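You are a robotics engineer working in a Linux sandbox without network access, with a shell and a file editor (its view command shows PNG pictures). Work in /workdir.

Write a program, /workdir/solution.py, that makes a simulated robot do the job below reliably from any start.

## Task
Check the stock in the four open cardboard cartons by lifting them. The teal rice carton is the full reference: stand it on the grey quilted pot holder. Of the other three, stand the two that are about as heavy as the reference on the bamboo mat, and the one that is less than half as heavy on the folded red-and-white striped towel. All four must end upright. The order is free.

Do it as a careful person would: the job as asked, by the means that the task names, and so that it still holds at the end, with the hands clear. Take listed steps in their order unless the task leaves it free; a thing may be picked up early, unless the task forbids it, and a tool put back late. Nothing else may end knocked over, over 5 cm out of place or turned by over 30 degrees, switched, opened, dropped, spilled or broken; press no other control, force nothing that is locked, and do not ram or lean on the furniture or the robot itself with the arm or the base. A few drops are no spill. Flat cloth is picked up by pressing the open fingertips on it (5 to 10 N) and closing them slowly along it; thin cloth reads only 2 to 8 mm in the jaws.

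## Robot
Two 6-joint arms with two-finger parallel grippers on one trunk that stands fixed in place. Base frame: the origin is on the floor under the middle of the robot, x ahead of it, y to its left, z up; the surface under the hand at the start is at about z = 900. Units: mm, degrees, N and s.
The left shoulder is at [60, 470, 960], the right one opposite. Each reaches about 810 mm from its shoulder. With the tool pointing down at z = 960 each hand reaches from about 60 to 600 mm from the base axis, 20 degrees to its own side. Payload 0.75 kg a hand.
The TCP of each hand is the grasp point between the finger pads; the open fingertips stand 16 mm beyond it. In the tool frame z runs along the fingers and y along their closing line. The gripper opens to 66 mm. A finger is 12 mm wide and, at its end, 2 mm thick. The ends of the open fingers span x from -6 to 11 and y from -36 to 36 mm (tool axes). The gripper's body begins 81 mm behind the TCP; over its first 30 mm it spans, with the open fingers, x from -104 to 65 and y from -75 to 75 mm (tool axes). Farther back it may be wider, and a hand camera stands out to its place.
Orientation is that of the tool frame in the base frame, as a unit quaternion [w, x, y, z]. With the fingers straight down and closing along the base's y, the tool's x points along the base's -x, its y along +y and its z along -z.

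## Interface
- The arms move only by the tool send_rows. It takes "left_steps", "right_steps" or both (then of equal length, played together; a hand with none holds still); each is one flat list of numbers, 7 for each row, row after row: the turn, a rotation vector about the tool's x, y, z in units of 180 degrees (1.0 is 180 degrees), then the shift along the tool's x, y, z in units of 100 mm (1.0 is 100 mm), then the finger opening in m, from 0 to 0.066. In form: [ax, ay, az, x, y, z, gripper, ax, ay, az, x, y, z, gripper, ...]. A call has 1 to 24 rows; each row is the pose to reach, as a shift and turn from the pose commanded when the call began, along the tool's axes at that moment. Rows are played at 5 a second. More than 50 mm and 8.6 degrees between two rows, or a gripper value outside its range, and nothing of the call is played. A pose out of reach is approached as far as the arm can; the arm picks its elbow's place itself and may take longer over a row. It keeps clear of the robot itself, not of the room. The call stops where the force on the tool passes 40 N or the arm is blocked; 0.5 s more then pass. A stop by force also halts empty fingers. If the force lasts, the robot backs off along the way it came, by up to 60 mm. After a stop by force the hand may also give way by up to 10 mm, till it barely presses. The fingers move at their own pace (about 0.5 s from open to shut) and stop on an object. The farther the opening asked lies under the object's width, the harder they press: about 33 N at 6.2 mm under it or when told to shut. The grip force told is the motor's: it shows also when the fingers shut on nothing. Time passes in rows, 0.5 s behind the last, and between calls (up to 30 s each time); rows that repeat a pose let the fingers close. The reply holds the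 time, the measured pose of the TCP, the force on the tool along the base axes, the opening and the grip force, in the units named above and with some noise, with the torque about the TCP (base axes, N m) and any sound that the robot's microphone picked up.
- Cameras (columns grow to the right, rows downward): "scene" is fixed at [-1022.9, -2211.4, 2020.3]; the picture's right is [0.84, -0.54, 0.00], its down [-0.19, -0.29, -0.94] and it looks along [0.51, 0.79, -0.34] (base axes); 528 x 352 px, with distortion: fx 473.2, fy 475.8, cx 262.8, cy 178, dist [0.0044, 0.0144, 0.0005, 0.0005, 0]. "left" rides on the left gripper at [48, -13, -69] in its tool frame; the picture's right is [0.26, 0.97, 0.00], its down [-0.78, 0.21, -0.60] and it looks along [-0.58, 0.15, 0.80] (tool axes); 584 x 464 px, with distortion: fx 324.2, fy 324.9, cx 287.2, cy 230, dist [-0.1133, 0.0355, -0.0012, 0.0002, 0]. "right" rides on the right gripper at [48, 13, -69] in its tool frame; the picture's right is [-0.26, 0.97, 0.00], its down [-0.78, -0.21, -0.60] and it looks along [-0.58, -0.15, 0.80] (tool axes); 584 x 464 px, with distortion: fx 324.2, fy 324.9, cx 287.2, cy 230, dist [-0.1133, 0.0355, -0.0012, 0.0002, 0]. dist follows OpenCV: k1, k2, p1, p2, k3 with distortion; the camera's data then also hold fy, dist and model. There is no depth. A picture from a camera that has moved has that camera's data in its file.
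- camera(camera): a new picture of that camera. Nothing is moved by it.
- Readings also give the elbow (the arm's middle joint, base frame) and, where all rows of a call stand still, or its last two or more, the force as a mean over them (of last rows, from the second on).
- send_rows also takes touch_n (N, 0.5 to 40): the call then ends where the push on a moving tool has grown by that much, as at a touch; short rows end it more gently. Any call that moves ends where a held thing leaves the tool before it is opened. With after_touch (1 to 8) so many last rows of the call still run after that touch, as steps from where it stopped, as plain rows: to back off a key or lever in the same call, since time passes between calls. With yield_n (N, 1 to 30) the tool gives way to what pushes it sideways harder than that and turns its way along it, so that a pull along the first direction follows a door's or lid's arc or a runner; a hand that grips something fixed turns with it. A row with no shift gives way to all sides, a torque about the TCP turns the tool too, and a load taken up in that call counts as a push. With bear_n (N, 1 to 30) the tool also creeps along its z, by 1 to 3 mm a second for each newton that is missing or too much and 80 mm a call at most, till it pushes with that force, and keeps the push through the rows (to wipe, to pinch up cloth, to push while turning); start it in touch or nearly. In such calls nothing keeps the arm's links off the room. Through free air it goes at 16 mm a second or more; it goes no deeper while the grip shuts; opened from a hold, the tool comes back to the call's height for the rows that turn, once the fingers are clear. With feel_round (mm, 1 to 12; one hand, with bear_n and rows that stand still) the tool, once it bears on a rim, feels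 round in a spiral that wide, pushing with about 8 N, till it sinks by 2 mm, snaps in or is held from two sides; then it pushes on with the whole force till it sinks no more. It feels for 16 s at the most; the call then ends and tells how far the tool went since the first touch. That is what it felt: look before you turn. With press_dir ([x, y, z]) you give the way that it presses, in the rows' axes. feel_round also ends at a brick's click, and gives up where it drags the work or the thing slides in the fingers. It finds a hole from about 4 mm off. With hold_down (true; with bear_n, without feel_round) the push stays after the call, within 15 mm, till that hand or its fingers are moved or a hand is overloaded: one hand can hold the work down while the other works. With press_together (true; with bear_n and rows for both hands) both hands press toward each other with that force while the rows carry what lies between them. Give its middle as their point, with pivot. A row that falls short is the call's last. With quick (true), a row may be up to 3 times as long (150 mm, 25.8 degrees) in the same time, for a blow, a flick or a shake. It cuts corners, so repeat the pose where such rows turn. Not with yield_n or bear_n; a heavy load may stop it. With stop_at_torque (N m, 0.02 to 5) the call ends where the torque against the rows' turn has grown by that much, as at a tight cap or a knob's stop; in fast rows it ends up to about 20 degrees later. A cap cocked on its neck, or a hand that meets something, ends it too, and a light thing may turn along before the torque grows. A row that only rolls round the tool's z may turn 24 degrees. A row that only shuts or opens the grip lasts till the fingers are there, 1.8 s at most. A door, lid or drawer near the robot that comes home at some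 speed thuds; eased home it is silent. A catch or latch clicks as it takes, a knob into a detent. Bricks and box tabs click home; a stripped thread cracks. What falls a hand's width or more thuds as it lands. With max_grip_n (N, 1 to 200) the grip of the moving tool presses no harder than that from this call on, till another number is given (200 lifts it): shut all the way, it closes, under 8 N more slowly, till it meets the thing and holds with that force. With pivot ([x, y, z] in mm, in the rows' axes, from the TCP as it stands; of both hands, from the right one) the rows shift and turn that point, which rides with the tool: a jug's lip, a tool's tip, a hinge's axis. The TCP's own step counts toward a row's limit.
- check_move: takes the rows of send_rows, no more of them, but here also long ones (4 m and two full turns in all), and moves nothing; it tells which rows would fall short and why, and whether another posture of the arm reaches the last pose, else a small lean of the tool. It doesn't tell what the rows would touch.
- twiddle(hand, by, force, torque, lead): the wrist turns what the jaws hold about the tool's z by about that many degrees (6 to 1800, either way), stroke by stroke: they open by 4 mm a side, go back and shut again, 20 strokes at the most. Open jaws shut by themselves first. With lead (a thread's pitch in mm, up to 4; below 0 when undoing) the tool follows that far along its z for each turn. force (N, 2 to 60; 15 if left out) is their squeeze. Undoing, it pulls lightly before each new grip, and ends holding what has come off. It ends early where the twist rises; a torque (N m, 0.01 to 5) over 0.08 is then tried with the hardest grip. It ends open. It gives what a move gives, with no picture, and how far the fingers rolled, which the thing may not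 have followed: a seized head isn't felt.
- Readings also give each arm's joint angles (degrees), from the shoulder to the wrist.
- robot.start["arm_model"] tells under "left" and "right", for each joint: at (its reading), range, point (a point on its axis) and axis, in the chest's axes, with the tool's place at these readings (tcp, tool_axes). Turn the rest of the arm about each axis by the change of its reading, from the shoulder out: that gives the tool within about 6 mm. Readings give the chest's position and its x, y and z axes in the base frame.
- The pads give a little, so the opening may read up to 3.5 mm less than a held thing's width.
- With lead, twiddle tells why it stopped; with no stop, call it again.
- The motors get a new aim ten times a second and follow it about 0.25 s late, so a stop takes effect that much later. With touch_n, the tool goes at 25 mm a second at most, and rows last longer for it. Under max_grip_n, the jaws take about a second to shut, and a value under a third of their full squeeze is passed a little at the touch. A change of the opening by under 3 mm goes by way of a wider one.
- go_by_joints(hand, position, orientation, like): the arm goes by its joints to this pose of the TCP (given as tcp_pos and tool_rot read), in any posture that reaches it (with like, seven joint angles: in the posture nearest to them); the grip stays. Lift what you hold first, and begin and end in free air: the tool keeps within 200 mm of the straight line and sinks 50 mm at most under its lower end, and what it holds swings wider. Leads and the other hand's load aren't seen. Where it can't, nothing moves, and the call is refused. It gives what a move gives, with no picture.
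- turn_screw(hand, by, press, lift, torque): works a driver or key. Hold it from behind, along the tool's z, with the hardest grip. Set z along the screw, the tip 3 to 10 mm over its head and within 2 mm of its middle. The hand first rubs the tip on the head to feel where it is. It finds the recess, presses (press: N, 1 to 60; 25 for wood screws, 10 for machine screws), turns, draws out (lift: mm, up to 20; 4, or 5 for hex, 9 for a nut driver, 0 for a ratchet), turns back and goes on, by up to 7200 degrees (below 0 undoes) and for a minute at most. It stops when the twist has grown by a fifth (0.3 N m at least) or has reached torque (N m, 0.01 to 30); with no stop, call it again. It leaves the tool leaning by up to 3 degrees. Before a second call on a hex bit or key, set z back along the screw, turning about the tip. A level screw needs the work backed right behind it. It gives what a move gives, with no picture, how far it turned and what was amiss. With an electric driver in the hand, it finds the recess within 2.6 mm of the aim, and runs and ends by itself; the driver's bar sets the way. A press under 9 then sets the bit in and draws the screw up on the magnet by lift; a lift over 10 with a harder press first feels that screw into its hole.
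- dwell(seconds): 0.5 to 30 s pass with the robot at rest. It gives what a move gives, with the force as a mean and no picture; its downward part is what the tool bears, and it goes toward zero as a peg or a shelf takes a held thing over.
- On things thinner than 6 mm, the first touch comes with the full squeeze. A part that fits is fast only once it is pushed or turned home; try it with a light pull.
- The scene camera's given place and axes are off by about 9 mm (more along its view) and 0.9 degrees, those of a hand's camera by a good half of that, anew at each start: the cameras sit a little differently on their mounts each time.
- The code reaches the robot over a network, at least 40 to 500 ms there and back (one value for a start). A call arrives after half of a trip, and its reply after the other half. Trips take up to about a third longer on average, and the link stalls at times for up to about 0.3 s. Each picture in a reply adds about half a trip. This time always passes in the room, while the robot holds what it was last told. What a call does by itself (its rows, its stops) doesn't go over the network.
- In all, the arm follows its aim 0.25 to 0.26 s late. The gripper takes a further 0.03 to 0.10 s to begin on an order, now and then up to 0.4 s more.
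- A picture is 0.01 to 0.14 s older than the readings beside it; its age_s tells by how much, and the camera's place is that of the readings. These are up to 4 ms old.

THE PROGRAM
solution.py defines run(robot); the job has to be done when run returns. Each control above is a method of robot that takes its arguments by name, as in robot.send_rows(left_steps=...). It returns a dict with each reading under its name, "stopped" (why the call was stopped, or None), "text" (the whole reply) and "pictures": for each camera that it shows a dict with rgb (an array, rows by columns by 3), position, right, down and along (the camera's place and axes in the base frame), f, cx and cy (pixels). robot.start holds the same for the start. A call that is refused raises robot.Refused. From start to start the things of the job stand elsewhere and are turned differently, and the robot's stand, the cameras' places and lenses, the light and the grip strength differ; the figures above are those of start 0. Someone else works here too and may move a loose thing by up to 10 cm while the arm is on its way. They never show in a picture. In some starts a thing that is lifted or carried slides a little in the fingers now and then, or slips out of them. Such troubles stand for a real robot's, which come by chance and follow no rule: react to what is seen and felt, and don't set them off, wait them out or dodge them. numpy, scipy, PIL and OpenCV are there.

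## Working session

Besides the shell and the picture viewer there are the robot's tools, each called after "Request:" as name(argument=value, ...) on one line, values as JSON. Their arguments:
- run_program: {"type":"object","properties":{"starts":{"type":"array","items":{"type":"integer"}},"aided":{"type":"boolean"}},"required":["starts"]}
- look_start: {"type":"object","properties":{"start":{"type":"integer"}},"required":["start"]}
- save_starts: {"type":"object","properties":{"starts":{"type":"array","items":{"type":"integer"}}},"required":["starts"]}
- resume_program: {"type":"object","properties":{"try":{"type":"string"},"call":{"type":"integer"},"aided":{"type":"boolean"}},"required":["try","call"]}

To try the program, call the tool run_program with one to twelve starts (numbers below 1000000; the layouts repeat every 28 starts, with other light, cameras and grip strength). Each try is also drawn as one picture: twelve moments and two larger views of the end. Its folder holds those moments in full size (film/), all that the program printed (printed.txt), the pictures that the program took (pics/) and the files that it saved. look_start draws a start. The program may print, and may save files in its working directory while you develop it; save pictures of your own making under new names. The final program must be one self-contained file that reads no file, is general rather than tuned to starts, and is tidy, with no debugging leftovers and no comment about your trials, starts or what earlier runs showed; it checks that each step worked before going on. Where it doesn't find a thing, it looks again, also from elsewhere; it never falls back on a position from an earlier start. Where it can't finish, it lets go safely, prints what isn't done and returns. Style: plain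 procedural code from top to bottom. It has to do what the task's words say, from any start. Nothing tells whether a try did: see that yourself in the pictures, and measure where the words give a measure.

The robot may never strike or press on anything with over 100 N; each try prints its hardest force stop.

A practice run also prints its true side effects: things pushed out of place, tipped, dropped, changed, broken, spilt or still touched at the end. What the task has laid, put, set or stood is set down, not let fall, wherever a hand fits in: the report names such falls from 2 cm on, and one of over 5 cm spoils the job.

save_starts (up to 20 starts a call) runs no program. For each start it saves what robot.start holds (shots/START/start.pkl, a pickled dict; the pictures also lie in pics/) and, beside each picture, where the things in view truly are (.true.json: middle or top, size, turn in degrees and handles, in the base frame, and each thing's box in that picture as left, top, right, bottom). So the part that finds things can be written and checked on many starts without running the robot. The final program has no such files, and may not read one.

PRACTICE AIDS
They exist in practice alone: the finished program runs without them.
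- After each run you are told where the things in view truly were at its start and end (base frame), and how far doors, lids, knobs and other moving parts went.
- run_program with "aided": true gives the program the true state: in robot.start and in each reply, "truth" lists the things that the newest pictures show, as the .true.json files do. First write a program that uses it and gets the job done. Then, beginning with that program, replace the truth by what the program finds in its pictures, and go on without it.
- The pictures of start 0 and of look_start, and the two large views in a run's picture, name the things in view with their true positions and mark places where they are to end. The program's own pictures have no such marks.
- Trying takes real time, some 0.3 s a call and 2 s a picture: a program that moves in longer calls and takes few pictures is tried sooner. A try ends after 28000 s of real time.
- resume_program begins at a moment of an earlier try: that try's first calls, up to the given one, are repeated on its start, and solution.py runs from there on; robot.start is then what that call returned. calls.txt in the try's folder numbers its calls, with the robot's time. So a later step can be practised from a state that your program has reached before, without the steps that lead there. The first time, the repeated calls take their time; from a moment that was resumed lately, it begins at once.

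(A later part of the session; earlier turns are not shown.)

View /workdir/v/moved_033.png

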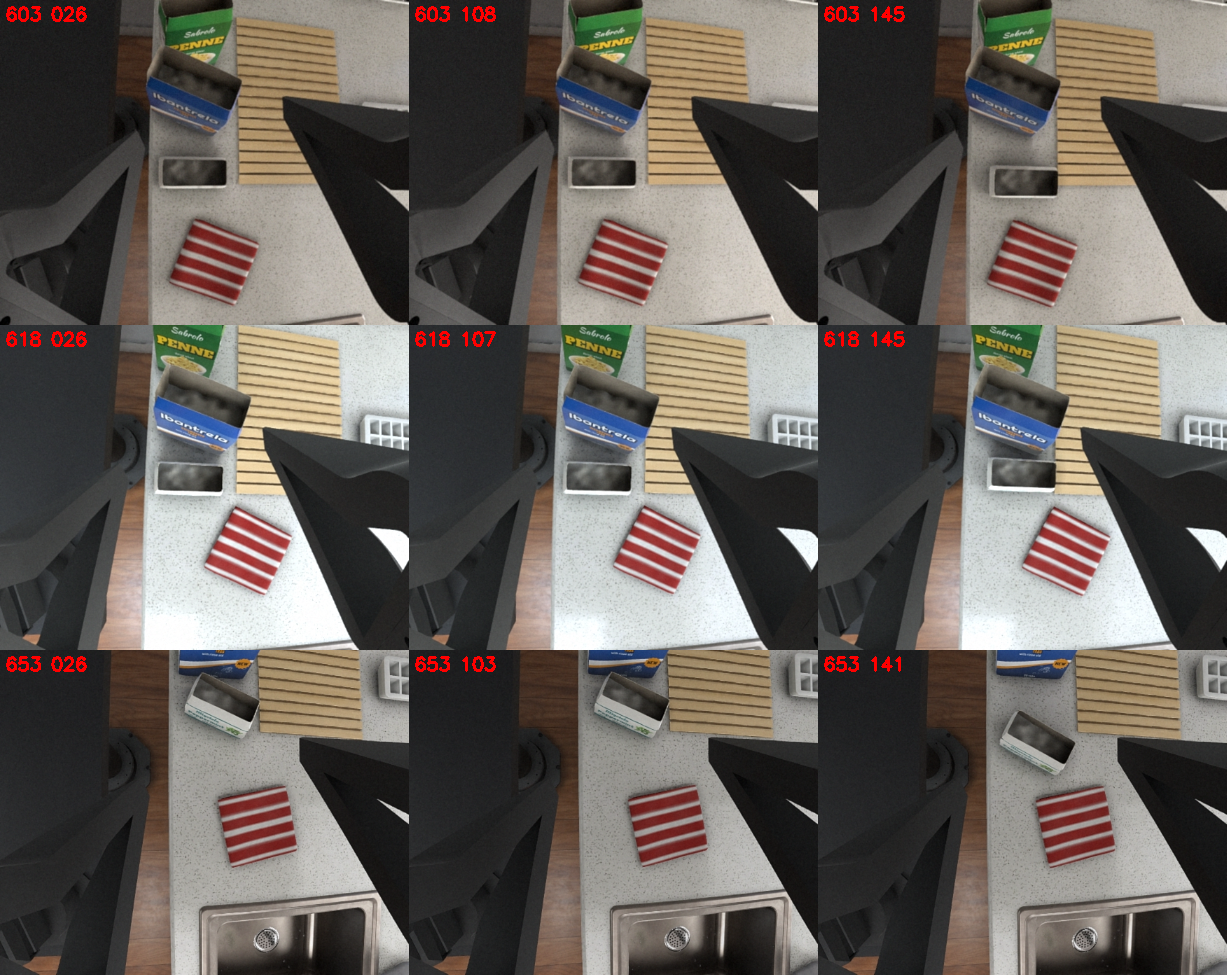

